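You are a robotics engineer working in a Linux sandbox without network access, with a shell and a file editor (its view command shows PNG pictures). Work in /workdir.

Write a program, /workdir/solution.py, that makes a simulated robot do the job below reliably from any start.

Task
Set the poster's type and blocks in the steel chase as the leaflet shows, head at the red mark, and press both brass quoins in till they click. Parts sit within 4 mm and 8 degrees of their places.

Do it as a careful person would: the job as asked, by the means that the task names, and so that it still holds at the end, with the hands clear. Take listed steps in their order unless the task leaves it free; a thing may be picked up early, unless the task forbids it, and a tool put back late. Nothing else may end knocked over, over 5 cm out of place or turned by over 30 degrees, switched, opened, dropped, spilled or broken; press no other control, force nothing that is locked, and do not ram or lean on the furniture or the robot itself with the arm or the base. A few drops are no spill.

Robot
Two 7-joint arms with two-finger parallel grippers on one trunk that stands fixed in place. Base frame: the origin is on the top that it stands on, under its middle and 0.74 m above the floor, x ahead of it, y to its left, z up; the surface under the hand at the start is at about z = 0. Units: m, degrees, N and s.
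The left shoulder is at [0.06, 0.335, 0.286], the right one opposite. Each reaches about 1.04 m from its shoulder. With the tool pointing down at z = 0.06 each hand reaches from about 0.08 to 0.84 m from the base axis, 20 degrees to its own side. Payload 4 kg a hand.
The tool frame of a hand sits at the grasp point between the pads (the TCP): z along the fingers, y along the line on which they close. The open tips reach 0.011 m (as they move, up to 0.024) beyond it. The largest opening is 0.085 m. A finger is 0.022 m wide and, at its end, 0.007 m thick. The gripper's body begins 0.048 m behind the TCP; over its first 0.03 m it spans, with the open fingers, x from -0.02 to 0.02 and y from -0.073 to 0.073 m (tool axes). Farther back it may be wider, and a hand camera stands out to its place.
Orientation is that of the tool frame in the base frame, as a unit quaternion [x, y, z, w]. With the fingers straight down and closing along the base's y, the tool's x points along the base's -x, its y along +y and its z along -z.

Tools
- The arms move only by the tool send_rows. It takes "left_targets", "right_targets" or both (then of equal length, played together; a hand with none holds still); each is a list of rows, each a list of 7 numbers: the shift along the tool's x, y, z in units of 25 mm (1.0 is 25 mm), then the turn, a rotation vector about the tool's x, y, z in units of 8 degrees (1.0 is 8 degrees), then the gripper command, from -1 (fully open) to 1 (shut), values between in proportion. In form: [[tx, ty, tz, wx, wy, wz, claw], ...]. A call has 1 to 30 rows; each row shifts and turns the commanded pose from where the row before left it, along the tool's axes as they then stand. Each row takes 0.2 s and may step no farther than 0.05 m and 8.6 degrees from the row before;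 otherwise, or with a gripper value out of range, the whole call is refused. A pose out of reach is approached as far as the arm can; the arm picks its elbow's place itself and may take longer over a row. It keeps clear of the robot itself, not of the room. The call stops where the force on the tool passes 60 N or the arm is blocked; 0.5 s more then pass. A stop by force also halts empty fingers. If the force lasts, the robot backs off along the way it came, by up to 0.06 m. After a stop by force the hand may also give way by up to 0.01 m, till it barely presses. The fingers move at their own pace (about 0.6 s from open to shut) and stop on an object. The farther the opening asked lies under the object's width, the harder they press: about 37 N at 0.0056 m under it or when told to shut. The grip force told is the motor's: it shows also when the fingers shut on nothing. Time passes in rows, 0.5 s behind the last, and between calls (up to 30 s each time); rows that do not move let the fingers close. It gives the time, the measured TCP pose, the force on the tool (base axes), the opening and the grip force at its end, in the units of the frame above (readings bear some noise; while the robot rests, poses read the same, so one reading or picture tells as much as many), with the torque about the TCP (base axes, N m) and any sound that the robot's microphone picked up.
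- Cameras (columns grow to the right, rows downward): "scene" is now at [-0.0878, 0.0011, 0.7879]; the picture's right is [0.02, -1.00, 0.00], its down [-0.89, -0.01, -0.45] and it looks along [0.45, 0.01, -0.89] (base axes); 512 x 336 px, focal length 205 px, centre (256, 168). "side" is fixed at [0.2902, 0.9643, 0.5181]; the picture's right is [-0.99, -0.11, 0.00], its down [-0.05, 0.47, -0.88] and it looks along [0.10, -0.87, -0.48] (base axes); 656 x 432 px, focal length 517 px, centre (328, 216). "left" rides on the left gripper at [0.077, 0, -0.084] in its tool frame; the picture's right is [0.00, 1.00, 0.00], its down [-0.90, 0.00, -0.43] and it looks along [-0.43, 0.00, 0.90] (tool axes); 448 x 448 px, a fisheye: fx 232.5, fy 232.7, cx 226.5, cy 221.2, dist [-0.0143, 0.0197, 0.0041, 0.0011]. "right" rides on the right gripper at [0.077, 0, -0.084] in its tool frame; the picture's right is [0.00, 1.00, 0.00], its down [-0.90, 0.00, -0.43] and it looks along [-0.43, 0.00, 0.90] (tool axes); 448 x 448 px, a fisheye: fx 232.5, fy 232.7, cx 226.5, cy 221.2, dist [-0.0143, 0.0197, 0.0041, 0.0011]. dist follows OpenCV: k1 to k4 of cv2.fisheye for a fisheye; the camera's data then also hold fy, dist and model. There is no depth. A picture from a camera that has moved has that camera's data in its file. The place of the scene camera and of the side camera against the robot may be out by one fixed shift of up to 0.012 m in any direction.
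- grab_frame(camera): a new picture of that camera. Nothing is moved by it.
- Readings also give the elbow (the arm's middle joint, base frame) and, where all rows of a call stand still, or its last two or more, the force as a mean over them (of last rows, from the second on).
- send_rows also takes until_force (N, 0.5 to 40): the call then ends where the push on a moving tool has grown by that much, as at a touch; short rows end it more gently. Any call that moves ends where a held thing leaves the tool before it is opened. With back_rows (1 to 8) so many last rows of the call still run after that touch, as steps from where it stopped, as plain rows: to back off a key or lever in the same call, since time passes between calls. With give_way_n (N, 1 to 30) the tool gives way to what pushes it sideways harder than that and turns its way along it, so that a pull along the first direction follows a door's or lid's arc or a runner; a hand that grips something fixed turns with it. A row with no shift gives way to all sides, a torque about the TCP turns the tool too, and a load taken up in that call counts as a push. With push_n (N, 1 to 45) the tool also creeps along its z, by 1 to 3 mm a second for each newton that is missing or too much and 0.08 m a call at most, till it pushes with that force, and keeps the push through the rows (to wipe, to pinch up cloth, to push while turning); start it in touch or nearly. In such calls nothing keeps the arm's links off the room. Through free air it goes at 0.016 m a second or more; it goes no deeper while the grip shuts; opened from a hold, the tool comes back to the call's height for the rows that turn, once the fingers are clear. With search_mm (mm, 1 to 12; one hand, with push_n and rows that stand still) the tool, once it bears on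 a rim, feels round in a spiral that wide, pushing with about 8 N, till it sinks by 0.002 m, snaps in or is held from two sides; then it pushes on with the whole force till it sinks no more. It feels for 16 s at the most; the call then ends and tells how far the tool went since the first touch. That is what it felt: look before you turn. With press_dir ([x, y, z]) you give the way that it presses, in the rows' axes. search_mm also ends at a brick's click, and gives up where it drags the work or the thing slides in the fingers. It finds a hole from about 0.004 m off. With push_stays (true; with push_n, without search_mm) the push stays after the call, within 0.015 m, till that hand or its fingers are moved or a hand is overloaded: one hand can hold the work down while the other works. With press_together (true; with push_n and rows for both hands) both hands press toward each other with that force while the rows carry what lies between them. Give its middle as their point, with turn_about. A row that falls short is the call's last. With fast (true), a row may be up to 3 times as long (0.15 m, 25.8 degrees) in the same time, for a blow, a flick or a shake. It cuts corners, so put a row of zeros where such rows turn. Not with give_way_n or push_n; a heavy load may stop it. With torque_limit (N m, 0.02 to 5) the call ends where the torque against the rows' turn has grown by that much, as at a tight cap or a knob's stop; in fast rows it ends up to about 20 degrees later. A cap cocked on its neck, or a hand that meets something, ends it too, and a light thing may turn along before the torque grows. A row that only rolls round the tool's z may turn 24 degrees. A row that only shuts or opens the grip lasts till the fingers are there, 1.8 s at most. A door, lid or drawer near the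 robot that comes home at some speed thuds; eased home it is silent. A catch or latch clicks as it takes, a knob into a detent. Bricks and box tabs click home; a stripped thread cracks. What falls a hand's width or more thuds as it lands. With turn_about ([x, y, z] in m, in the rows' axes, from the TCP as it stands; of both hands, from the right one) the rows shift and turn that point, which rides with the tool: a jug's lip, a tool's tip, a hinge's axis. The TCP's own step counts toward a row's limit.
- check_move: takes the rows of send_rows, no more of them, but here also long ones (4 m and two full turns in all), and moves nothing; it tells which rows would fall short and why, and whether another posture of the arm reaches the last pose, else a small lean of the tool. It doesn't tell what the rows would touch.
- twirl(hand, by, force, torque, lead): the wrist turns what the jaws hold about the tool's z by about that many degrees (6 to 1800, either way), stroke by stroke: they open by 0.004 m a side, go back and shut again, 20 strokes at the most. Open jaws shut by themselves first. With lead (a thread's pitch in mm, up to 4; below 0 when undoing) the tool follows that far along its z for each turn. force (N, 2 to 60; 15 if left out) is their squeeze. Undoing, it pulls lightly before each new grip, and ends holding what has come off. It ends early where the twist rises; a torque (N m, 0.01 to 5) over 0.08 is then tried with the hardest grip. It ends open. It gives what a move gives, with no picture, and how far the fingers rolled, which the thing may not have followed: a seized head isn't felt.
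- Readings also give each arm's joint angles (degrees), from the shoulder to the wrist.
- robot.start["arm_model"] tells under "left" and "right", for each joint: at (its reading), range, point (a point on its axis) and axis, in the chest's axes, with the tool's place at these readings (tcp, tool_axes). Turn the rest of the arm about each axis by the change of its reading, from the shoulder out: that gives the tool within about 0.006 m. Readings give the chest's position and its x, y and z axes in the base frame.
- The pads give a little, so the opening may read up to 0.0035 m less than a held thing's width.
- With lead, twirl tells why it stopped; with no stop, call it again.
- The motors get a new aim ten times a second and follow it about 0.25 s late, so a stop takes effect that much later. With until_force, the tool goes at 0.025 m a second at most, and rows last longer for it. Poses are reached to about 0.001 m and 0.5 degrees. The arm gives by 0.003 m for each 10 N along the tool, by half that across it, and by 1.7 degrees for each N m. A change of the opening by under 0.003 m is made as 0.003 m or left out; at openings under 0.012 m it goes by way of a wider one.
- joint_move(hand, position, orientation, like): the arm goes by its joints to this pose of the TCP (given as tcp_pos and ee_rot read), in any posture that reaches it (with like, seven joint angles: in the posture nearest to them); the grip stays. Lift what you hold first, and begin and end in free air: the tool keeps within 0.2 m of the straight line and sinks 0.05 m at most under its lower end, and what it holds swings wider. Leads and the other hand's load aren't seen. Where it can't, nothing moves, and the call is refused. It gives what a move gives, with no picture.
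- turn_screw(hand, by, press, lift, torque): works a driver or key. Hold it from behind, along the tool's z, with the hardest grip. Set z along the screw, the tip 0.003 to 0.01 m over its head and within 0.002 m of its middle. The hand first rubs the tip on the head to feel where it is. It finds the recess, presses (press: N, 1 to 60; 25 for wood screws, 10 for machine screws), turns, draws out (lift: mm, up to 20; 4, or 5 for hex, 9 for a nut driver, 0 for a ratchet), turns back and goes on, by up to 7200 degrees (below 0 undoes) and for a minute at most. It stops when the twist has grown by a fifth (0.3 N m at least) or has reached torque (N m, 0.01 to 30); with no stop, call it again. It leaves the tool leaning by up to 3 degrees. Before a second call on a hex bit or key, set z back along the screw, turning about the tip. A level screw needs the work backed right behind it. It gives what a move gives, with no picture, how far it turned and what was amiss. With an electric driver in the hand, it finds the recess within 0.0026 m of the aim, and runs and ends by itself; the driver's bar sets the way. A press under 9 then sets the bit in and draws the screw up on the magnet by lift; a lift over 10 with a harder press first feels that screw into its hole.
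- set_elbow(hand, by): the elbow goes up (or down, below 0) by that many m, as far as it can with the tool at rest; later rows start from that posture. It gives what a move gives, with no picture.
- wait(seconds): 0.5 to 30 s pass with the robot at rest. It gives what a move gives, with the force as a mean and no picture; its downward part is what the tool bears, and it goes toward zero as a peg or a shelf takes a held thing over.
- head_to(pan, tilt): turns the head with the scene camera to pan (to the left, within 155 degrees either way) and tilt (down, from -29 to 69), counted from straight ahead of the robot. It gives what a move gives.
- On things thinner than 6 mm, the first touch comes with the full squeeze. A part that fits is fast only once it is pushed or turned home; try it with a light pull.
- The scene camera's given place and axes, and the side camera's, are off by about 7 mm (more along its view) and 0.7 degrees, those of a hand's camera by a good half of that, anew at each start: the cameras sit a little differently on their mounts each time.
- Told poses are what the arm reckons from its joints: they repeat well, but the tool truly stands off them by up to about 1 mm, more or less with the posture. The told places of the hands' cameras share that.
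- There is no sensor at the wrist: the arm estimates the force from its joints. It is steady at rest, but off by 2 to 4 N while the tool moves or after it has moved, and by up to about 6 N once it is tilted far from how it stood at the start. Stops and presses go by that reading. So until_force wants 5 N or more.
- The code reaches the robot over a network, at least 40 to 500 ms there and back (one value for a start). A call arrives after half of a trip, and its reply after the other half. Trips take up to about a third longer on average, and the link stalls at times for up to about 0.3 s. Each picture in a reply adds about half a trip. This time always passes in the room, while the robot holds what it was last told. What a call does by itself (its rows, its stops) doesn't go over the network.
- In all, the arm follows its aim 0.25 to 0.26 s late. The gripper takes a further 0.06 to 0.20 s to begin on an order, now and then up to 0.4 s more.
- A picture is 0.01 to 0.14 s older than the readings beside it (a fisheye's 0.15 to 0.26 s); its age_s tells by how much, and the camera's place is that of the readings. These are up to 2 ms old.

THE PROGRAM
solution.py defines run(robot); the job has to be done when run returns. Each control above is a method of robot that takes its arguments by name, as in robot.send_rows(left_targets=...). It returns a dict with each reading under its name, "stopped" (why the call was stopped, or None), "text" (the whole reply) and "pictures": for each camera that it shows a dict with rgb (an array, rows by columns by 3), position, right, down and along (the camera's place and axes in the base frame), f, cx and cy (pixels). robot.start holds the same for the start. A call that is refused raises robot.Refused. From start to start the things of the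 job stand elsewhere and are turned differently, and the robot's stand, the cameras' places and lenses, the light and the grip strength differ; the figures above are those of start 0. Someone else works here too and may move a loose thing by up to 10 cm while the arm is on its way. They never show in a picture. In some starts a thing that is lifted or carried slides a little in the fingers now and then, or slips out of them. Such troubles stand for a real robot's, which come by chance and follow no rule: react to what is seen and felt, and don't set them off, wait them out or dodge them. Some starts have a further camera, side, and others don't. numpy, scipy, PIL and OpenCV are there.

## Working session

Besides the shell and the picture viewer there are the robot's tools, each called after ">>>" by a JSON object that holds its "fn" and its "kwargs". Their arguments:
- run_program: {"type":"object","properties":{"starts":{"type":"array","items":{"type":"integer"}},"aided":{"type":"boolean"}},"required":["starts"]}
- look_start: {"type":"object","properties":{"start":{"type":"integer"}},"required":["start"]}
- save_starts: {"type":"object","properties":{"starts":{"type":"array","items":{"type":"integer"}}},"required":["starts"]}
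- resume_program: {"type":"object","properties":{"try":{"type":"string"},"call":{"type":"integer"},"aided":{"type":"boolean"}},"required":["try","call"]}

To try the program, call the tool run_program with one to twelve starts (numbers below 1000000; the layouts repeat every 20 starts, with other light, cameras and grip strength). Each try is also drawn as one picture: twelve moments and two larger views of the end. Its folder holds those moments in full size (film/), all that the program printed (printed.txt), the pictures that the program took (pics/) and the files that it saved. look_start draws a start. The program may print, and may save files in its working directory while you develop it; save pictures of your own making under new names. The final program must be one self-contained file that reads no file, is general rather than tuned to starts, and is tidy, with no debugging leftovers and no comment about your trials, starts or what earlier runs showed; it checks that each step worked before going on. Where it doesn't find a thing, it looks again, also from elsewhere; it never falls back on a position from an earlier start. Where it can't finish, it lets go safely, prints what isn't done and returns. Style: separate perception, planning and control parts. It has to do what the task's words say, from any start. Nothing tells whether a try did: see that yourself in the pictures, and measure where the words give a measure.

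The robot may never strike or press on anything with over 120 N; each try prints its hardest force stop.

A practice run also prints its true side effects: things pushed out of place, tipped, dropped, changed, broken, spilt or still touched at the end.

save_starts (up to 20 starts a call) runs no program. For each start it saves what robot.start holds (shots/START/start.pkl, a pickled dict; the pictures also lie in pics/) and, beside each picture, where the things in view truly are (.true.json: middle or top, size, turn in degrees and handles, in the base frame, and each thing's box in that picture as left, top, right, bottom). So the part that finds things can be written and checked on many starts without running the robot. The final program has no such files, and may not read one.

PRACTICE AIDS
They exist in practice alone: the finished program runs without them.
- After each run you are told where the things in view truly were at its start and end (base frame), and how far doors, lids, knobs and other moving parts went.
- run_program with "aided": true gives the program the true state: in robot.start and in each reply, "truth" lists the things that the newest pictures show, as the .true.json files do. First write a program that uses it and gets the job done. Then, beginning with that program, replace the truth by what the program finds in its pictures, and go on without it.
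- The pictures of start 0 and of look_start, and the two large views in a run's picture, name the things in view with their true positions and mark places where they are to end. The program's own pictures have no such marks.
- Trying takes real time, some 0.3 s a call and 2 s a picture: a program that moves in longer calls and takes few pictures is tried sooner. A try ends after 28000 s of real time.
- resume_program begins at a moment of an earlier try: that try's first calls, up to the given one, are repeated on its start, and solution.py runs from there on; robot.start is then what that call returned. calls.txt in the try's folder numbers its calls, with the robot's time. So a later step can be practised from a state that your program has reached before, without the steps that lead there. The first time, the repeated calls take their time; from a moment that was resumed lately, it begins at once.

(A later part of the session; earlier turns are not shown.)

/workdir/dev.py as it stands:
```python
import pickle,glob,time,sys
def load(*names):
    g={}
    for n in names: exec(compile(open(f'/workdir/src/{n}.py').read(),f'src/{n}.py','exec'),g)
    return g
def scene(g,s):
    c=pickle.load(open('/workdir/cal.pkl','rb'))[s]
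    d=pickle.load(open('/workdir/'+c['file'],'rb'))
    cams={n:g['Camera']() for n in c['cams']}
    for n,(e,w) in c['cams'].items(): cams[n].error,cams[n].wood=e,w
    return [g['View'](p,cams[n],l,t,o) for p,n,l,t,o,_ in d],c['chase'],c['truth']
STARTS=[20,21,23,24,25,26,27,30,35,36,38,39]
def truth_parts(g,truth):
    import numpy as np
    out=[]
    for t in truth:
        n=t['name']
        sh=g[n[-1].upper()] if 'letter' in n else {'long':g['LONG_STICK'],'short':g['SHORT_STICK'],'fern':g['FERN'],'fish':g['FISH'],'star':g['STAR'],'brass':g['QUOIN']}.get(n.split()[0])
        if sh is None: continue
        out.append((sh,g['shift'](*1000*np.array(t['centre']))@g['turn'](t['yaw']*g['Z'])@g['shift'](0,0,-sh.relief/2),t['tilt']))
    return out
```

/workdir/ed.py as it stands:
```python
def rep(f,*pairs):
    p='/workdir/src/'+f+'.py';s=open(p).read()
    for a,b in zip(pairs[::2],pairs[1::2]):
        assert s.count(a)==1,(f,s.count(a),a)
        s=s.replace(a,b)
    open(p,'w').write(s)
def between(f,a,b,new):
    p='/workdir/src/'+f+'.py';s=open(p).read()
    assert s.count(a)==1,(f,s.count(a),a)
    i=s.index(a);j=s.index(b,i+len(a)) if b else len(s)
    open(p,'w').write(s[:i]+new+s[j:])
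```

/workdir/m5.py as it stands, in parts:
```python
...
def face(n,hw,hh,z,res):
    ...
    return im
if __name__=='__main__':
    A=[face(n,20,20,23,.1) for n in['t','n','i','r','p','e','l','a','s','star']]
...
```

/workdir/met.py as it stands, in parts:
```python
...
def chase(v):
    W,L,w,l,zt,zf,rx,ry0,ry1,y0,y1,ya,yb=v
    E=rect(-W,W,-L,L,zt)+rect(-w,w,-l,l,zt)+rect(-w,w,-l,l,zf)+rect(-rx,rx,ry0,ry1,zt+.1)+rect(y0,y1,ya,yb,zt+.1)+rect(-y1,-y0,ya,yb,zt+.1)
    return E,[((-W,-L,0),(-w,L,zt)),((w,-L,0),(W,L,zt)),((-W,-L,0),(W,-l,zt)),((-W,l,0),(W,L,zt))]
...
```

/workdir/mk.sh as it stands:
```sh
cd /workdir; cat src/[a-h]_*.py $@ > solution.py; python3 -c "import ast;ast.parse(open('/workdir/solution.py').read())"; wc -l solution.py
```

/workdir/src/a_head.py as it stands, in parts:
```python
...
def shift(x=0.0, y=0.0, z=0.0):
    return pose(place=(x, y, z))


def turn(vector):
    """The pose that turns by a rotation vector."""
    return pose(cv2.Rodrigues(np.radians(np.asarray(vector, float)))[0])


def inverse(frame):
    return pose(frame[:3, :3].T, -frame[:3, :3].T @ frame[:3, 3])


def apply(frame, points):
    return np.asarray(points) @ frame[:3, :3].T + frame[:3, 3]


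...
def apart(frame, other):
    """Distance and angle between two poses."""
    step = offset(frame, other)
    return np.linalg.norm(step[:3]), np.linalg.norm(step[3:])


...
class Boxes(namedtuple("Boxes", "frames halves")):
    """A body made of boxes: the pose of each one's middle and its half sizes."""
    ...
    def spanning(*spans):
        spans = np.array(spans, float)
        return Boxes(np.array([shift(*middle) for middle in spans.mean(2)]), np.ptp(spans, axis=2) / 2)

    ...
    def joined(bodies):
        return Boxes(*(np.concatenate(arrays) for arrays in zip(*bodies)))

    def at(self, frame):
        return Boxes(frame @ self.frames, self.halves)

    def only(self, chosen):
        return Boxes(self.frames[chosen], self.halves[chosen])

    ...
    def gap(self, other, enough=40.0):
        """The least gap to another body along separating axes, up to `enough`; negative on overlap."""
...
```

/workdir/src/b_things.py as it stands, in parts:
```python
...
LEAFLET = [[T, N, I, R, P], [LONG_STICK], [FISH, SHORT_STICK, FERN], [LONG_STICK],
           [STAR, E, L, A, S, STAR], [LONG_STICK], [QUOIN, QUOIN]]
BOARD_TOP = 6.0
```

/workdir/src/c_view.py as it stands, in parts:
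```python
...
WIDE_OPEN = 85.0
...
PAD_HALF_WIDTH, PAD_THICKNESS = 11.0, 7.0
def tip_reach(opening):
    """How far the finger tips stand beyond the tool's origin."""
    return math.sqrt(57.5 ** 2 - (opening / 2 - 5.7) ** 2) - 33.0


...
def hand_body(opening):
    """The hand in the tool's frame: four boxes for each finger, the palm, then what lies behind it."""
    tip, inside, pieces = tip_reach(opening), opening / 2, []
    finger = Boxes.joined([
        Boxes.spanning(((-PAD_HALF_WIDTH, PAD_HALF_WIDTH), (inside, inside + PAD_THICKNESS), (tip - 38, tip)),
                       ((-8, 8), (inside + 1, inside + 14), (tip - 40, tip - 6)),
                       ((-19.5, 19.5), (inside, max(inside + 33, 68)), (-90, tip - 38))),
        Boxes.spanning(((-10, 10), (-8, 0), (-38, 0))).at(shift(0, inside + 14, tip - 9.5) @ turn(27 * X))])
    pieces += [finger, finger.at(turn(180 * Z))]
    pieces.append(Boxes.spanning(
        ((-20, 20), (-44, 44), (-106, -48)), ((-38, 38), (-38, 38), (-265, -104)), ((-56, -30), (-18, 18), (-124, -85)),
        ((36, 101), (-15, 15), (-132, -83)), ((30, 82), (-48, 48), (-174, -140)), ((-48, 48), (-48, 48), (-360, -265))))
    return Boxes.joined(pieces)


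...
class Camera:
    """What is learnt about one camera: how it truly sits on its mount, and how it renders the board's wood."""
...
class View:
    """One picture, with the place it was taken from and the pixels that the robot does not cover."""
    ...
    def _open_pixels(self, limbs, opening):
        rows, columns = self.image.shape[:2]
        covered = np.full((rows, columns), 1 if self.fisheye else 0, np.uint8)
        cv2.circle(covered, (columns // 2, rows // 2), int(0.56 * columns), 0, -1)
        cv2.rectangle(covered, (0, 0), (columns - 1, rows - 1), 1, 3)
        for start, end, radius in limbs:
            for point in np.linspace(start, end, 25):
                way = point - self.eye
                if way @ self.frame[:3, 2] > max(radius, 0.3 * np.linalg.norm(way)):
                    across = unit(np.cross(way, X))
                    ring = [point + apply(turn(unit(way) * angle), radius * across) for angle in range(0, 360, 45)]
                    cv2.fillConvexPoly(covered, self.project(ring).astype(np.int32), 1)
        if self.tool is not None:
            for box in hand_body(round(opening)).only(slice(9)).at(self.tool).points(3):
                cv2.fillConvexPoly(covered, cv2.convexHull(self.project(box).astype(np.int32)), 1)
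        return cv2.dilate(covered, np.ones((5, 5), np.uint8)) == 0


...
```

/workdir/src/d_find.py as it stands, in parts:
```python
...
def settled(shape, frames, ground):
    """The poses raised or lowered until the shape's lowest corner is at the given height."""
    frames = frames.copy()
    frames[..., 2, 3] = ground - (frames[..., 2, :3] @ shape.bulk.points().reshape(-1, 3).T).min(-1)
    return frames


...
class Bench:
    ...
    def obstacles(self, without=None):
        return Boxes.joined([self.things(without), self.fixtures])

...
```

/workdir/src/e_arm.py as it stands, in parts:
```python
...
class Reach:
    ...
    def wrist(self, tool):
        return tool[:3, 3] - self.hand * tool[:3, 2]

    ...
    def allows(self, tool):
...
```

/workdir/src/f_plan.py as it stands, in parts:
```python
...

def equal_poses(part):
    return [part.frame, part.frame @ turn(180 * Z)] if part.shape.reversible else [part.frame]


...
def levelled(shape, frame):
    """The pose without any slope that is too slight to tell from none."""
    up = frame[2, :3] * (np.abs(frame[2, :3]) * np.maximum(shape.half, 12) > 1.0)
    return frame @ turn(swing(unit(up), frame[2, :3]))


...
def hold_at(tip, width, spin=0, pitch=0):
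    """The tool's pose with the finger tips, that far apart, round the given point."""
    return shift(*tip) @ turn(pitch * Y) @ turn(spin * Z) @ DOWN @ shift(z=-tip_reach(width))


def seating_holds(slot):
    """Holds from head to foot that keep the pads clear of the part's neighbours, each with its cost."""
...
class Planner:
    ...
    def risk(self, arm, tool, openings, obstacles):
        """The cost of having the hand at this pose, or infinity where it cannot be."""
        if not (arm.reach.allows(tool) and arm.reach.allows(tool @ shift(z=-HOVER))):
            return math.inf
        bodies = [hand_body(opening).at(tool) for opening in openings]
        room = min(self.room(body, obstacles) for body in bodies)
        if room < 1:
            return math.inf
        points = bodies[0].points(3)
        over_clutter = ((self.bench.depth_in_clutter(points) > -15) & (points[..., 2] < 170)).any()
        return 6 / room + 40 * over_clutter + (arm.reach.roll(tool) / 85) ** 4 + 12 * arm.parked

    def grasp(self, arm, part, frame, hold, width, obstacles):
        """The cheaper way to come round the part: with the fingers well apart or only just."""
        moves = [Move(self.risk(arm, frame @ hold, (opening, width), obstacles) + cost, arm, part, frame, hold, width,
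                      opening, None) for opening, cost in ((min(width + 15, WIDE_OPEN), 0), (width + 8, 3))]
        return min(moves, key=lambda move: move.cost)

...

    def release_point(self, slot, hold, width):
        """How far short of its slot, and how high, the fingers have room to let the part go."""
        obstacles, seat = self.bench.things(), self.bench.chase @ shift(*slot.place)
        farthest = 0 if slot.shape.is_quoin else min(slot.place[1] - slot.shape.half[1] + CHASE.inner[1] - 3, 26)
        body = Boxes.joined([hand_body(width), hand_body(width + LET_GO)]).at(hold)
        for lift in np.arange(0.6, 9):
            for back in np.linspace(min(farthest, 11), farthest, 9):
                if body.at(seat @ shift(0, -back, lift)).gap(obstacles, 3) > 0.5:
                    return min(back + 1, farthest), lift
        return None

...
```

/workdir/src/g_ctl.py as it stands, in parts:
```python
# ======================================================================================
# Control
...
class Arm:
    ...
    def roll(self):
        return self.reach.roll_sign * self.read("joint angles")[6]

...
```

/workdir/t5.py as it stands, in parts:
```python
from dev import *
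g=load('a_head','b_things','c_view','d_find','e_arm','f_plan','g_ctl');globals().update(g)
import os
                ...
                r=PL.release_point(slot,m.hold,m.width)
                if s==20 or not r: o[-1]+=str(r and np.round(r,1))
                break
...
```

```bash
cd /workdir && python3 - <<'E'
from ed import *
between('c_view','    """The hand in the tool','# =======','''    """The hand in the tool's frame: five boxes for each finger, the palm, then what lies behind it."""
    tip, inside = tip_reach(opening), opening / 2
    knuckle = max((58 - inside) / math.sin(math.radians(27)), 40)
    finger = Boxes.joined([
        Boxes.spanning(((-PAD_HALF_WIDTH, PAD_HALF_WIDTH), (inside, inside + PAD_THICKNESS), (tip - 38, tip)),
                       ((-8, 8), (inside + 1, inside + 14), (tip - 40, tip - 6)),
                       ((-19.5, 19.5), (inside, inside + 29), (-90, tip - 38))),
        Boxes.spanning(((-10, 10), (-8, 0), (-34, 0)), ((-19.5, 19.5), (-25, 0), (-knuckle, -34))).at(
            shift(0, inside + 14, tip - 9.5) @ turn(27 * X))])
    return Boxes.joined([finger, finger.at(turn(180 * Z)), Boxes.spanning(
        ((-20, 20), (-60, 60), (-106, -55)), ((-38, 38), (-38, 38), (-265, -104)), ((-56, -30), (-18, 18), (-124, -85)),
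        ((36, 101), (-15, 15), (-132, -83)), ((30, 82), (-48, 48), (-174, -140)), ((-48, 48), (-48, 48), (-360, -265)))])


''')
rep('c_view','only(slice(9))','only(slice(11))')
rep('f_plan',' ** 4 + 12 * arm.parked\n',' ** 4 + (stretch / 470) ** 4\n','''        return 6 / room''','''        stretch = np.linalg.norm(arm.reach.wrist(tool) - arm.reach.shoulder)
        return 6 / room''')
between('f_plan','    def grasp(self','    def release_point','''    def grasp(self, arm, part, frame, hold, width, obstacles, cost):
        """The move that comes round the part with the fingers well apart or, failing that, only just."""
        for opening, dearer in ((min(width + 15, WIDE_OPEN), 0), (width + 8, 5)):
            risk = self.risk(arm, frame @ hold, (opening, width), obstacles)
            if risk < math.inf:
                return [Move(cost + dearer + risk + 3 * arm.parked, arm, part, frame, hold, width, opening, None)]
        return []

    def seating_moves(self, part, slot, arms, obstacles):
        """Grasps of an upright part with which it can go straight into the chase."""
        seat = self.bench.chase @ shift(*slot.place)
        for arm, (cost, hold, width) in itertools.product(arms, seating_holds(slot)):
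            if all(arm.reach.allows(seat @ shift(0, -back) @ hold) for back in (0, 45)):
                for frame in equal_poses(part):
                    way, spin = apart(frame, seat)
                    effort = cost + way / 100 + spin / 60 + (arm.reach.roll(seat @ hold) / 85) ** 4
                    yield from self.grasp(arm, part, levelled(part.shape, frame), hold, width, obstacles, effort)

    def staging_grasps(self, part, arms, obstacles, tipping):
        """Grasps that carry the part as it lies or tip it a quarter turn toward upright, each with the posture after."""
        frame = levelled(part.shape, part.frame)
        up = np.argmax(np.abs(frame[2, :3]))
        for axes in QUARTER_TURNS:
            (width, length, height), face = np.abs(part.shape.half @ axes[:3, :3]), axes[2, :3]
            if axes[up, 2] * frame[2, up] <= 0 or 2 * length > WIDE_OPEN - 8 or (face[1] and part.shape.is_quoin):
                continue
            if tipping:
                slants = [(side, side * pitch, 0) for side in (-1, 1) for pitch in (35, 45, 55) if side == face[0] or face[2] < 0]
            else:
                slants = [(0, pitch, 0) for pitch in (0, -15, 15, -30, 30, -42, 42)] + [(0, 0, -14), (0, 0, 14)]
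            for (side, pitch, askew), depth, arm in itertools.product(slants, (11, 6), arms):
                lean = math.radians(abs(pitch))
                z = max(height - depth, PAD_HALF_WIDTH * math.sin(lean) + 2.2 - height)
                x = side * max(width - depth, PAD_HALF_WIDTH * math.cos(lean) + 2.2 - width)
                hold = axes @ turn(askew * X) @ hold_at((x, 0, z), 2 * length, 0, pitch)
                for move in self.grasp(arm, part, frame, hold, 2 * length, obstacles, abs(pitch) / 10 + abs(askew) + 11 - depth):
                    yield move, turn(-90 * side * Y) @ inverse(axes)

    def outlook(self, part, slot, arm, obstacles):
        """The cost of the best grasp that would take the part on from where it lies."""
        if is_upright(part):
            return min((move.cost for move in self.seating_moves(part, slot, self.arms, obstacles)), default=math.inf)
        return 25 + min((move.cost for move, _ in self.staging_grasps(part, [arm], obstacles, True)), default=math.inf)

    def resting_spots(self, part, arm):
        """The points on the board that are roomy and easy for the arm, each with its cost."""
        things, radius = self.bench.things(part), np.hypot(*part.shape.half[:2])
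        x, y = self.bench.board_half - radius - 8
        spots = []
        for spot in apply(self.bench.board, [(a, b, BOARD_TOP) for a in np.linspace(-x, x, 29) for b in np.linspace(-y, y, 9)]):
            room = Boxes(shift(*spot)[None], np.array([[0, 0, 60]])).gap(things, radius + 45) - radius
            if room > 5:
                strain = max(abs(np.linalg.norm((spot - arm.reach.shoulder)[:2]) - 400) - 60, 0) / 8
                ways = np.linalg.norm(spot - part.frame[:3, 3]) + np.linalg.norm(spot - self.bench.chase[:3, 3])
                spots.append((120 / room + strain + ways / 120, spot))
        return sorted(spots, key=lambda each: each[0])[:24:2]

    def staging_moves(self, part, slot, obstacles, tipping):
        """Moves that put the part down on a free spot where it can be taken better."""
        spots = {arm: self.resting_spots(part, arm) for arm in self.arms}
        for move, posture in sorted(self.staging_grasps(part, self.arms, obstacles, tipping), key=lambda each: each[0].cost)[:12]:
            options = []
            for (cost, spot), yaw in itertools.product(spots[move.arm], range(0, 360, 24)):
                goal = settled(part.shape, shift(*spot) @ turn(yaw * Z) @ posture, BOARD_TOP + 0.6)
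                cost += self.risk(move.arm, goal @ move.hold, (move.width + 10,), obstacles)
                if cost < math.inf:
                    options.append((cost + apart(move.frame @ move.hold, goal @ move.hold)[1] / 60, goal))
            best = move._replace(cost=math.inf)
            for cost, goal in sorted(options, key=lambda each: each[0])[:60]:
                if move.cost + cost + (10 if goal[2, 2] > 0.8 else 42) < best.cost:
                    cost += move.cost + self.outlook(part._replace(frame=goal), slot, move.arm, obstacles)
                    best = move._replace(cost=cost, goal=goal) if cost < best.cost else best
            if best.cost < math.inf:
                yield best

    def next_move(self, parts, slot):
        """Straight into the chase if one of the parts allows it with ease, otherwise by way of a free spot."""
        moves = [move for part in filter(is_upright, parts)
                 for move in self.seating_moves(part, slot, self.arms, self.bench.obstacles(part))]
        for tipping, part in itertools.product((True, False), parts):
            if not any(move.cost < (30 if move.goal is None else 45) for move in moves):
                moves += itertools.islice(self.staging_moves(part, slot, self.bench.obstacles(part), tipping), 3)
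        return min(moves, key=lambda move: move.cost, default=None)

''')
rep('f_plan','def equal_poses(part):','''def is_upright(part):
    return part.frame[2, 2] > 0.75


def equal_poses(part):''')
E
sed -i 's/if s==20 or not r/if not r/' t5.py
python3 t5.py 20 21 23 24 25 26 > o1.txt & python3 t5.py 27 30 35 36 38 39 > o2.txt; wait; cat o1.txt o2.txt
```

```text
20 4 T:l8/4 N:l5 I:l10 R:l28/30> R:l12 P:l5 long:l6 fish:l13 shor:l14 fern:l6/9 long:l6 star:l4 E:l6 L:l3 A:l11 S:r10 star:l12/10 long:l7 quoi:r45> quoi:r32/45> quoi:r5 quoi:r41> quoi:r31/45> quoi:r5
21 2 T:l9 N:l13/14 I:l23/27> I:l5 R:l5 P:l4 long:l7 fish:l9 shor:r29/15> shor:r7 fern:r3 long:r5 star:l9 E:l7 L:l4 A:l13/14 S:l3 star:l10 long:l7 quoi:r43/45> quoi:r6 quoi:r43/9> quoi:r33/45> quoi:r5
23 3 T:l7 N:l4 I:l6 R:l29/43> R:l9 P:l5 long:l8 fish:r9 shor:l15/6 fern:l3 long:r25> long:r4 star:l10 E:l7 L:l9 A:l12 S:r11 star:l11/10 long:l7 quoi:r43/45> quoi:r5 quoi:r81/12> quoi:r31/35> quoi:r4
24 1 T:l8 N:l6 I:r17 R:r16 P:r8 long:r5 fish:l19 shor:r11 fern:l10/4 long:l7 star:l7/13 E:l7 L:l4 A:l12 S:r8 star:r24/15> star:r5 long:r4 quoi:r36/45> quoi:r5 quoi:r38/46> quoi:r5
25 3 T:l8 N:l4 I:l6 R:r20/5 P:r7 long:r5 fish:l12 shor:r28> shor:r8 fern:r13/14 long:r5 star:l9 E:l5 L:r10 A:r12 S:r5 star:l47> star:l35/35> star:l6 long:r8 quoi:r39/45> quoi:r5 quoi:r42> quoi:r35/35> quoi:r5
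26 1 T:l11/13 N:l4 I:r17 R:r8 P:l9 long:l8 fish:l15 shor:r15/7 fern:l9 long:r8 star:l10 E:l12 L:l9 A:l4 S:l4 star:l18/15> star:l6 long:r8 quoi:r40/35> quoi:r6 quoi:r38/36> quoi:r5
27 4 T:l7/13 N:l4 I:r11 R:l9 P:l5 long:r8 fish:l19/17 shor:r12 fern:r12/15 long:r7 star:l10 E:l4 L:l3 A:l5 S:l5 star:l9 long:r8/5 quoi:r41> quoi:r34/45> quoi:r5 quoi:r45/15> quoi:r38> quoi:r38> quoi:r38>
30 2 T:l11 N:l4 I:r12 R:r13 P:r6 long:r5 fish:l19/14 shor:r28/34> shor:r7 fern:l8 long:l8 star:l6 E:l4 L:l4 A:l4 S:l13/15> S:l3 star:l7 long:r8 quoi:r38/35> quoi:r6 quoi:r39/35> quoi:r5
35 3 T:l11/12 N:l5 I:l21/30> I:l6 R:r11 P:l7 long:l7 fish:l14 shor:l42/18> shor:l8 fern:l13/4 long:l7 star:l7 E:l12 L:l13> L:l5 A:l9 S:r10/14 star:l48> star:l33/35> star:l6 long:r8 quoi:r37/45> quoi:r5 quoi:l45/45> quoi:l6
36 3 T:l12 N:l4 I:l52/30> I:l34/35> I:l5 R:r12 P:r7 long:r5 fish:r15/14 shor:r7 fern:l9/2 long:r8 star:l9 E:l5 L:l3 A:l4 S:r8 star:l11 long:l9 quoi:r45/35> quoi:r6 quoi:r41> quoi:r33/35> quoi:r5
38 5 T:l11 N:l4 I:r13 R:r14/14 P:l10 long:r9 fish:r12/14 shor:r11/14 fern:l21/4 long:r9 star:l8 E:l4 L:l3 A:l5 S:l3 star:l18/5> star:l7 long:r9 quoi:r38/35> quoi:r6 quoi:r48> quoi:r41> quoi:r40> quoi:r40>
39 3 T:l7 N:l5 I:r33/15> I:r7 R:l8 P:l13 long:l8 fish:l15/4 shor:l30/6> shor:l5 fern:l4 long:l8 star:l5 E:l6 L:r11 A:l7 S:l4 star:l12 long:l9/2 quoi:l31/45> quoi:l4 quoi:r48/12> quoi:r31/35> quoi:r4
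```

```bash
cd /workdir && python3 - <<'E'
from ed import *
rep('f_plan','return 25 + min(','return 42 + min(','(10 if goal[2, 2] > 0.8 else 42)','(8 if goal[2, 2] > 0.8 else 55)','(30 if move.goal is None else 45)','(30 if move.goal is None else 60)')
E
python3 t5.py 27 38 | sed 's/.*long//'; sh mk.sh src/z_dev.py
```

```text
:r8/5 quoi:r58> quoi:r34/45> quoi:r5 quoi:r62/15> quoi:r55> quoi:r55> quoi:r55>
:r9 quoi:r38/35> quoi:r6 quoi:r65> quoi:r58> quoi:r57> quoi:r57>
1702 solution.py
```

>>> {"fn": "run_program", "kwargs": {"starts": [20], "aided": true}}

```text
start 20: the program ran to its end; ended at 1073 s after 794 calls; force stops 0; side effects: none; picture: runs/008_start20/film.png
truly, at the start (base frame, m): steel chase middle [0.37, 0.08, 0.014], turned -90.0 degrees; wood letter p middle [0.37, 0.305, 0.018], turned -84.0 degrees; wood letter r middle [0.132, 0.257, 0.012], turned -167.0 degrees; wood letter i middle [0.315, 0.372, 0.018], turned -41.0 degrees; wood letter n middle [0.465, 0.305, 0.018], turned -97.0 degrees; wood letter t middle [0.491, 0.504, 0.018], turned 44.0 degrees; long spacing stick middle [0.48, -0.13, 0.013], turned -89.0 degrees; fern picture block middle [0.216, -0.088, 0.017], turned -164.0 degrees; short spacing stick middle [0.318, -0.326, 0.013], turned -160.0 degrees; fish picture block middle [0.235, -0.192, 0.018], turned 113.0 degrees; long spacing stick middle [0.422, -0.13, 0.013], turned -92.0 degrees; star ornament middle [0.43, 0.365, 0.018], turned -36.0 degrees; wood letter s middle [0.241, 0.234, 0.018], turned -164.0 degrees; wood letter a middle [0.443, 0.224, 0.018], turned 111.0 degrees; wood letter l middle [0.37, 0.23, 0.018], turned -93.0 degrees; wood letter e middle [0.37, 0.38,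 0.018], turned -99.0 degrees
truly, at the end (base frame, m): steel chase middle [0.369, 0.078, 0.014], turned -89.0 degrees; wood letter p middle [0.448, 0.017, 0.022], turned -89.0 degrees; wood letter r middle [0.448, 0.051, 0.022], turned -89.0 degrees; wood letter i middle [0.447, 0.078, 0.022], turned -89.0 degrees; wood letter n middle [0.447, 0.107, 0.022], turned -89.0 degrees; wood letter t middle [0.446, 0.143, 0.022], turned -89.0 degrees; long spacing stick middle [0.298, 0.077, 0.017], turned -89.0 degrees; fern picture block middle [0.387, 0.035, 0.022], turned -89.0 degrees; short spacing stick middle [0.386, 0.079, 0.017], turned 91.0 degrees; fish picture block middle [0.386, 0.123, 0.022], turned -89.0 degrees; long spacing stick middle [0.352, 0.078, 0.017], turned -89.0 degrees; star ornament middle [0.324, 0.147, 0.022], turned -89.0 degrees; wood letter s middle [0.326, 0.034, 0.022], turned -89.0 degrees; wood letter a middle [0.325, 0.066, 0.022], turned -89.0 degrees; wood letter l middle [0.325, 0.097, 0.022], turned -89.0 degrees; wood letter e middle [0.325, 0.123, 0.022], turned -89.0 degrees
Not done: the quoin would not go in
```

```bash
cd /workdir; wc -l runs/008_start20/log.txt; head -48 runs/008_start20/log.txt; grep -E "SEATED|inhand|SETB|#.*send" runs/008_start20/log.txt | tail -n +7 | cut -c1-110 | head -50
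```

```text
383 runs/008_start20/log.txt
3   elbow 0.044
71   elbow 0.081
87 find 19 of 19 [('letter R', 0.78, [132.0, 258.0, 9.0], 1.0), ('fern block', 0.79, [218.0, -88.0, 15.0], 1.0), ('letter A', 0.83, [443.0, 224.0, 16.0], 1.0)]
105   recheck v 19 letter T (0.94, [-1.5, 0.1, -0.9, 0.2, 0.8, -0.1])
105 PICK # 66 letter T left cost 7.9 at [491.0, 503.0, 14.0] lean 0.0 roll -23.0 goal False
108   creep [-0.3, -0.2, 0.5] F [1.0, 0.0, 3.0]
110   width 0.0 err [-0.2, -0.1, 0.2, -0.2, 0.2, 0.1]
115   inhand v 20 0.86 [0.3, 0.5, 0.6, -0.0, -0.5, -0.0]
115   chase [370.3, 79.6, 9.9] -90.02
119   creep [-0.0, -0.1, -0.5] F [1.0, -2.0, 0.0]
121   push from [-0.3, -11.9, 0.1, 0.0, 0.0, -0.0]
127   creep [0.8, 0.5, -1.0] F [-3.0, -0.0, 4.0]
130   chase [370.3, 79.8, 9.9] -90.07
130   recheck v 21 letter T (0.94, [-0.7, 0.4, -0.9, 0.4, 0.8, -0.3])
130 SEATED # 84 letter T [-0.5, 0.2, -0.9, 0.4, 0.8, -0.2] cpu 25
133   recheck v 22 letter N (0.9, [-0.3, 0.6, -0.8, 0.8, 0.6, 0.1])
133 PICK # 87 letter N left cost 5.1 at [466.0, 305.0, 15.0] lean 0.0 roll 61.0 goal False
136   creep [-0.9, -0.1, 0.6] F [1.0, 0.0, 2.0]
138   width 0.0 err [-0.8, -0.1, -0.5, -0.1, -0.1, -0.1]
141   inhand v 23 0.71 [0.7, 0.3, -0.2, -0.1, -0.4, -0.1]
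141   chase [370.5, 79.9, 9.9] -90.11
145   creep [0.9, -0.2, -0.7] F [1.0, 0.0, 0.0]
147   push from [0.5, -11.6, 0.1, 0.0, 0.0, -0.1]
152   creep [0.3, 0.1, -0.7] F [-4.0, -1.0, 5.0]
155   chase [370.6, 79.7, 9.9] -90.09
155   recheck v 24 letter N (0.92, [0.7, 0.1, 0.1, 1.6, 1.6, -0.5])
155 SEATED # 105 letter N [0.5, 0.0, 0.1, 1.6, 1.6, -0.5] cpu 25
159   recheck v 25 letter I (0.84, [0.0, 0.0, -1.0, -0.4, -0.2, -0.2])
159 PICK # 108 letter I left cost 9.1 at [315.0, 372.0, 14.0] lean 0.0 roll 26.0 goal False
162   creep [0.1, 0.0, -0.0] F [1.0, 0.0, 3.0]
164   width 0.0 err [0.0, -0.0, -0.2, 0.0, 0.1, 0.0]
168   inhand v 26 0.81 [0.1, 0.5, 1.1, 0.0, 0.3, 0.0]
168   chase [370.3, 79.6, 9.9] -90.07
171   creep [0.1, 0.0, -0.5] F [0.0, 0.0, 2.0]
174   push from [-0.3, -19.4, 0.0, 0.0, 0.0, -0.3]
180   creep [0.0, 0.8, -1.0] F [-4.0, 0.0, 7.0]
183   chase [370.3, 79.8, 9.9] -90.13
183   recheck v 27 letter I (0.86, [-4.5, -0.8, -0.3, 0.4, 19.8, -0.2])
183 SETBACK # 126 no grip fits
192   chase [370.7, 79.5, 9.9] -90.15
192 find 1 of 1 [('letter I', 0.81, [447.0, 78.0, 19.0], 1.0)]
192   push from [-0.0, -1.5, -1.2, -1.0, -0.1, 0.1]
200   creep [0.5, 0.5, -1.0] F [-3.0, -0.0, 4.0]
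203   chase [370.4, 79.7, 9.9] -90.13
203   recheck v 31 letter I (0.86, [-4.8, -0.5, -0.2, -1.1, 21.4, 0.1])
203 SETBACK # 145 no grip fits
213   chase [370.4, 79.7, 9.9] -90.16
213 find 1 of 1 [('letter I', 0.82, [448.0, 78.0, 20.0], 1.0)]
203 SETBACK # 145 no grip fits
213 SEATED # 156 letter I [-0.0, -0.5, -0.1, -1.8, 0.6, 0.0] cpu 29
227   inhand v 36 0.1 [-0.1, 0.1, -0.1, -0.4, -0.1, -0.0]
245   inhand v 38 0.74 [1.0, 0.2, 0.9, 0.1, -0.0, -0.0]
260 SEATED # 190 letter R [-0.2, 0.3, -0.7, 0.6, 0.4, -0.3] cpu 31
272   inhand v 41 0.82 [-0.2, 0.5, -0.0, 0.0, -1.0, 0.0]
288 SEATED # 211 letter P [0.3, 0.4, -0.9, 1.1, -1.3, -0.4] cpu 31
298   inhand v 44 0.94 [0.0, 0.1, 1.4, -0.0, 0.4, 0.1]
314 SEATED # 232 long stick [1.2, 0.0, -2.3, -0.2, 1.0, -0.1] cpu 32
328   # 240 send_rows stopped in row 25 (left hand): the held thing left the tool; the commanded pose is now t
328 SETBACK # 240 stopped in row 25 (left hand): the held thing left the tool; the commanded pose is now the m
359   inhand v 51 0.53 [0.1, 0.5, -0.8, -0.1, 0.3, 0.1]
384 SEATED # 280 fish block [-1.1, 0.1, -0.8, -0.4, 5.5, 0.3] cpu 41
398   # 288 send_rows stopped in row 16 (left hand): the held thing left the tool; the commanded pose is now t
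398 SETBACK # 288 stopped in row 16 (left hand): the held thing left the tool; the commanded pose is now the m
427   inhand v 59 0.91 [-0.4, -0.0, -0.5, 0.2, -2.0, 0.2]
439   # 316 send_rows stopped in row 12 (left hand): the force on the tool changed by as much as was asked; th
449   # 324 send_rows stopped in row 9 (left hand): the force on the tool changed by as much as was asked; the
458   # 332 send_rows stopped in row 9 (left hand): the force on the tool changed by as much as was asked; the
468   # 340 send_rows stopped in row 9 (left hand): the force on the tool changed by as much as was asked; the
478   # 348 send_rows stopped in row 9 (left hand): the force on the tool changed by as much as was asked; the
481 SEATED # 352 short stick [1.1, 0.2, -1.0, -0.2, 1.2, 1.8] cpu 45
494   inhand v 66 0.58 [0.5, 0.3, -3.7, -0.1, -0.2, -0.1]
511 SEATED # 373 fern block [0.3, 0.2, -1.9, 0.4, 1.1, -0.0] cpu 46
522   inhand v 69 0.93 [-0.5, 0.1, 1.6, -0.0, -0.8, -0.1]
538 SEATED # 394 long stick [0.1, 0.1, -2.6, -0.3, 1.8, -0.1] cpu 46
549   inhand v 72 0.72 [-0.0, 0.4, -0.3, -0.1, -1.2, -0.1]
578 SEATED # 427 star ornament [-0.0, 0.1, 0.1, 1.3, 0.8, -0.6] cpu 47
589   inhand v 76 0.67 [-0.1, 0.3, 0.9, 0.0, -0.5, -0.0]
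605 SEATED # 448 letter E [0.2, -0.0, -1.2, 0.5, 0.0, 0.1] cpu 47
615   inhand v 79 0.74 [-0.2, 0.2, -0.2, -0.0, -0.2, -0.0]
630 SEATED # 469 letter L [0.5, -0.4, -0.8, 0.2, 0.1, -0.7] cpu 48
650   inhand v 82 0.72 [-0.1, 0.5, -0.3, 0.0, -0.6, 0.0]
665 SEATED # 492 letter A [0.5, -0.4, 0.7, 1.1, 1.6, -0.4] cpu 48
688   inhand v 85 0.86 [0.7, 0.3, 0.0, -0.1, -0.5, 0.0]
688 SETBACK # 504 the fingers have no room in the chase
756 SEATED # 563 letter S [0.8, 0.3, 0.5, 0.0, 0.9, -0.1] cpu 51
778   inhand v 94 0.66 [-0.3, 0.2, -0.3, -0.1, 0.7, -0.2]
796 SEATED # 588 star ornament [-0.4, 0.0, -1.0, -0.1, 5.6, 0.3] cpu 51
806   inhand v 97 0.92 [0.7, 0.5, -1.0, -0.0, 2.2, 0.0]
822 SEATED # 609 long stick [0.8, 0.1, -0.1, -0.7, -0.7, -0.0] cpu 52
846   inhand v 100 0.96 [0.2, 0.7, 1.0, 0.2, -0.0, -0.0]
867   inhand v 102 0.94 [0.5, 0.7, -2.0, 3.4, 0.1, 0.2]
884   inhand v 104 0.81 [1.1, 0.2, 0.1, 0.0, 0.2, -0.0]
899   inhand v 107 0.78 [-0.6, 0.1, 0.9, 0.0, 0.8, -0.0]
902   # 665 send_rows stopped in row 4 (right hand): the force on the tool changed by as much as was asked; th
902 SETBACK # 665 the part caught on the way in
929   inhand v 112 0.66 [0.3, -0.1, -0.9, 2.4, 0.2, 0.4]
945   inhand v 114 0.78 [0.4, -0.1, -0.4, 0.0, 0.3, 0.0]
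966   inhand v 117 0.96 [0.1, -0.4, 0.2, 0.3, -0.3, 0.2]
```

View /workdir/runs/008_start20/film.png

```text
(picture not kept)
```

```bash
cd /workdir && grep -n "" runs/008_start20/log.txt | sed -n '/SEATED # 609/,$p' | cut -d: -f2- | grep -v chase | cut -c1-130 | head -40; cat > show.py <<'E'
from dev import *
g=load('a_head','b_things','c_view','d_find');globals().update(g)
NAMES={x.name:x for x in sum(LEAFLET,[])}
def views(run):
    D=pickle.load(open(glob.glob(f'/workdir/runs/{run}*/views.pkl')[0],'rb'))
    def get(i):
        d=D[i];c=Camera();c.__dict__.update(d['camera']);return View(d['picture'],c,d['limbs'],d['tool'],d['opening'])
    return D,get
if __name__=='__main__':
    D,get=views(sys.argv[1]);ims=[]
    full='-f' in sys.argv
    for i in [int(a) for a in sys.argv[2:] if a!='-f']:
        im=np.ascontiguousarray(D[i]['picture']['rgb'][:340] if full else cv2.resize(D[i]['picture']['rgb'][150:320,112:336],None,fx=2,fy=2,interpolation=cv2.INTER_CUBIC))
        cv2.putText(im,str(i),(5,20),0,.7,(255,0,0),2);ims.append(im)
    n=min(len(ims),3)
    while len(ims)%n: ims.append(ims[0]*0)
    cv2.imwrite('v/a.png',np.vstack([np.hstack(ims[i:i+n]) for i in range(0,len(ims),n)])[...,::-1])
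E
python3 show.py 008 101 102 103 104 106 107 27 36 51
```

```text
822 SEATED # 609 long stick [0.8, 0.1, -0.1, -0.7, -0.7, -0.0] cpu 52
838   recheck v 99 quoin (0.98, [-0.2, -3.5, 1.6, 1.2, 0.1, -0.3])
838 PICK # 615 quoin right cost 62.4 at [315.0, -214.0, 11.0] lean 0.0 roll 3.0 goal [312.0, -94.0, 15.0]
841   creep [0.5, 0.1, -0.6] F [0.0, 0.0, 0.0]
843   width 0.4 err [0.8, 0.2, -0.9, -0.3, 0.0, 0.0]
846   inhand v 100 0.96 [0.2, 0.7, 1.0, 0.2, -0.0, -0.0]
849   creep [-0.3, -0.2, -0.3] F [1.0, -2.0, -1.0]
858   recheck v 101 quoin (0.79, [-0.2, -1.0, -2.3, -1.8, 0.9, -0.3])
858 PICK # 628 quoin right cost 32.3 at [311.0, -93.0, 14.0] lean 45.0 roll 39.0 goal [457.0, -94.0, 14.0]
861   creep [-0.4, -0.6, 0.7] F [-1.0, -0.0, 1.0]
862   width 0.4 err [-0.3, -0.5, 0.5, -0.1, -0.2, 0.2]
867   inhand v 102 0.94 [0.5, 0.7, -2.0, 3.4, 0.1, 0.2]
869   creep [0.1, 0.1, 0.3] F [-0.0, 0.0, -2.0]
876   recheck v 103 quoin (0.89, [-0.7, 0.7, -1.1, 0.3, -0.4, -0.3])
876 PICK # 641 quoin right cost 5.3 at [456.0, -94.0, 12.0] lean 0.0 roll 9.0 goal False
879   creep [0.9, 0.0, 0.4] F [0.0, 1.0, -0.0]
880   width -0.6 err [1.6, -0.1, -1.3, 0.1, 0.3, 0.1]
884   inhand v 104 0.81 [1.1, 0.2, 0.1, 0.0, 0.2, -0.0]
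886   creep [0.0, 0.4, -0.7] F [0.0, 0.0, -0.0]
891   recheck v 105 quoin (0.89, [-0.4, 1.4, -0.2, 2.4, -0.7, 0.1])
893   recheck v 106 quoin (0.93, [1.1, -0.3, -1.0, 0.6, 1.6, 0.6])
893 PICK # 657 quoin right cost 11.3 at [285.0, 124.0, 16.0] lean 0.0 roll -8.0 goal False
896   creep [0.0, -0.0, -0.3] F [-0.0, -0.0, 2.0]
898   width -0.6 err [0.9, -0.8, -1.5, 0.4, -0.1, -0.4]
899   inhand v 107 0.78 [-0.6, 0.1, 0.9, 0.0, 0.8, -0.0]
902   # 665 send_rows stopped in row 4 (right hand): the force on the tool changed by as much as was asked; the commanded pose now
902   creep [-0.5, 0.1, -15.6] F [0.0, 0.0, 1.0]
902 SETBACK # 665 the part caught on the way in
912 find 1 of 1 [('quoin', 0.91, [282.0, 121.0, 23.0], 0.4)]
919   recheck v 111 quoin (0.67, [0.0, -0.3, -0.0, -7.8, -1.3, -0.2])
919 PICK # 679 quoin right cost 36.8 at [282.0, 121.0, 23.0] lean 1.0 roll -72.0 goal [428.0, -94.0, 14.0]
923   creep [-0.1, -0.0, 0.3] F [0.0, 0.0, 0.0]
924   width 0.8 err [-0.5, 0.2, 0.3, -0.4, 0.0, 0.1]
929   inhand v 112 0.66 [0.3, -0.1, -0.9, 2.4, 0.2, 0.4]
931   creep [0.1, 0.0, -0.2] F [-1.0, 0.0, 2.0]
938   recheck v 113 quoin (0.9, [0.5, 1.7, -0.4, 5.7, 0.5, 0.5])
938 PICK # 692 quoin right cost 4.7 at [429.0, -96.0, 13.0] lean 6.0 roll -0.0 goal False
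941   creep [-0.2, -0.0, 0.6] F [0.0, 0.0, -0.0]
942   width -0.6 err [0.8, -0.8, -0.9, 0.1, 0.1, -0.5]
945   inhand v 114 0.78 [0.4, -0.1, -0.4, 0.0, 0.3, 0.0]
```

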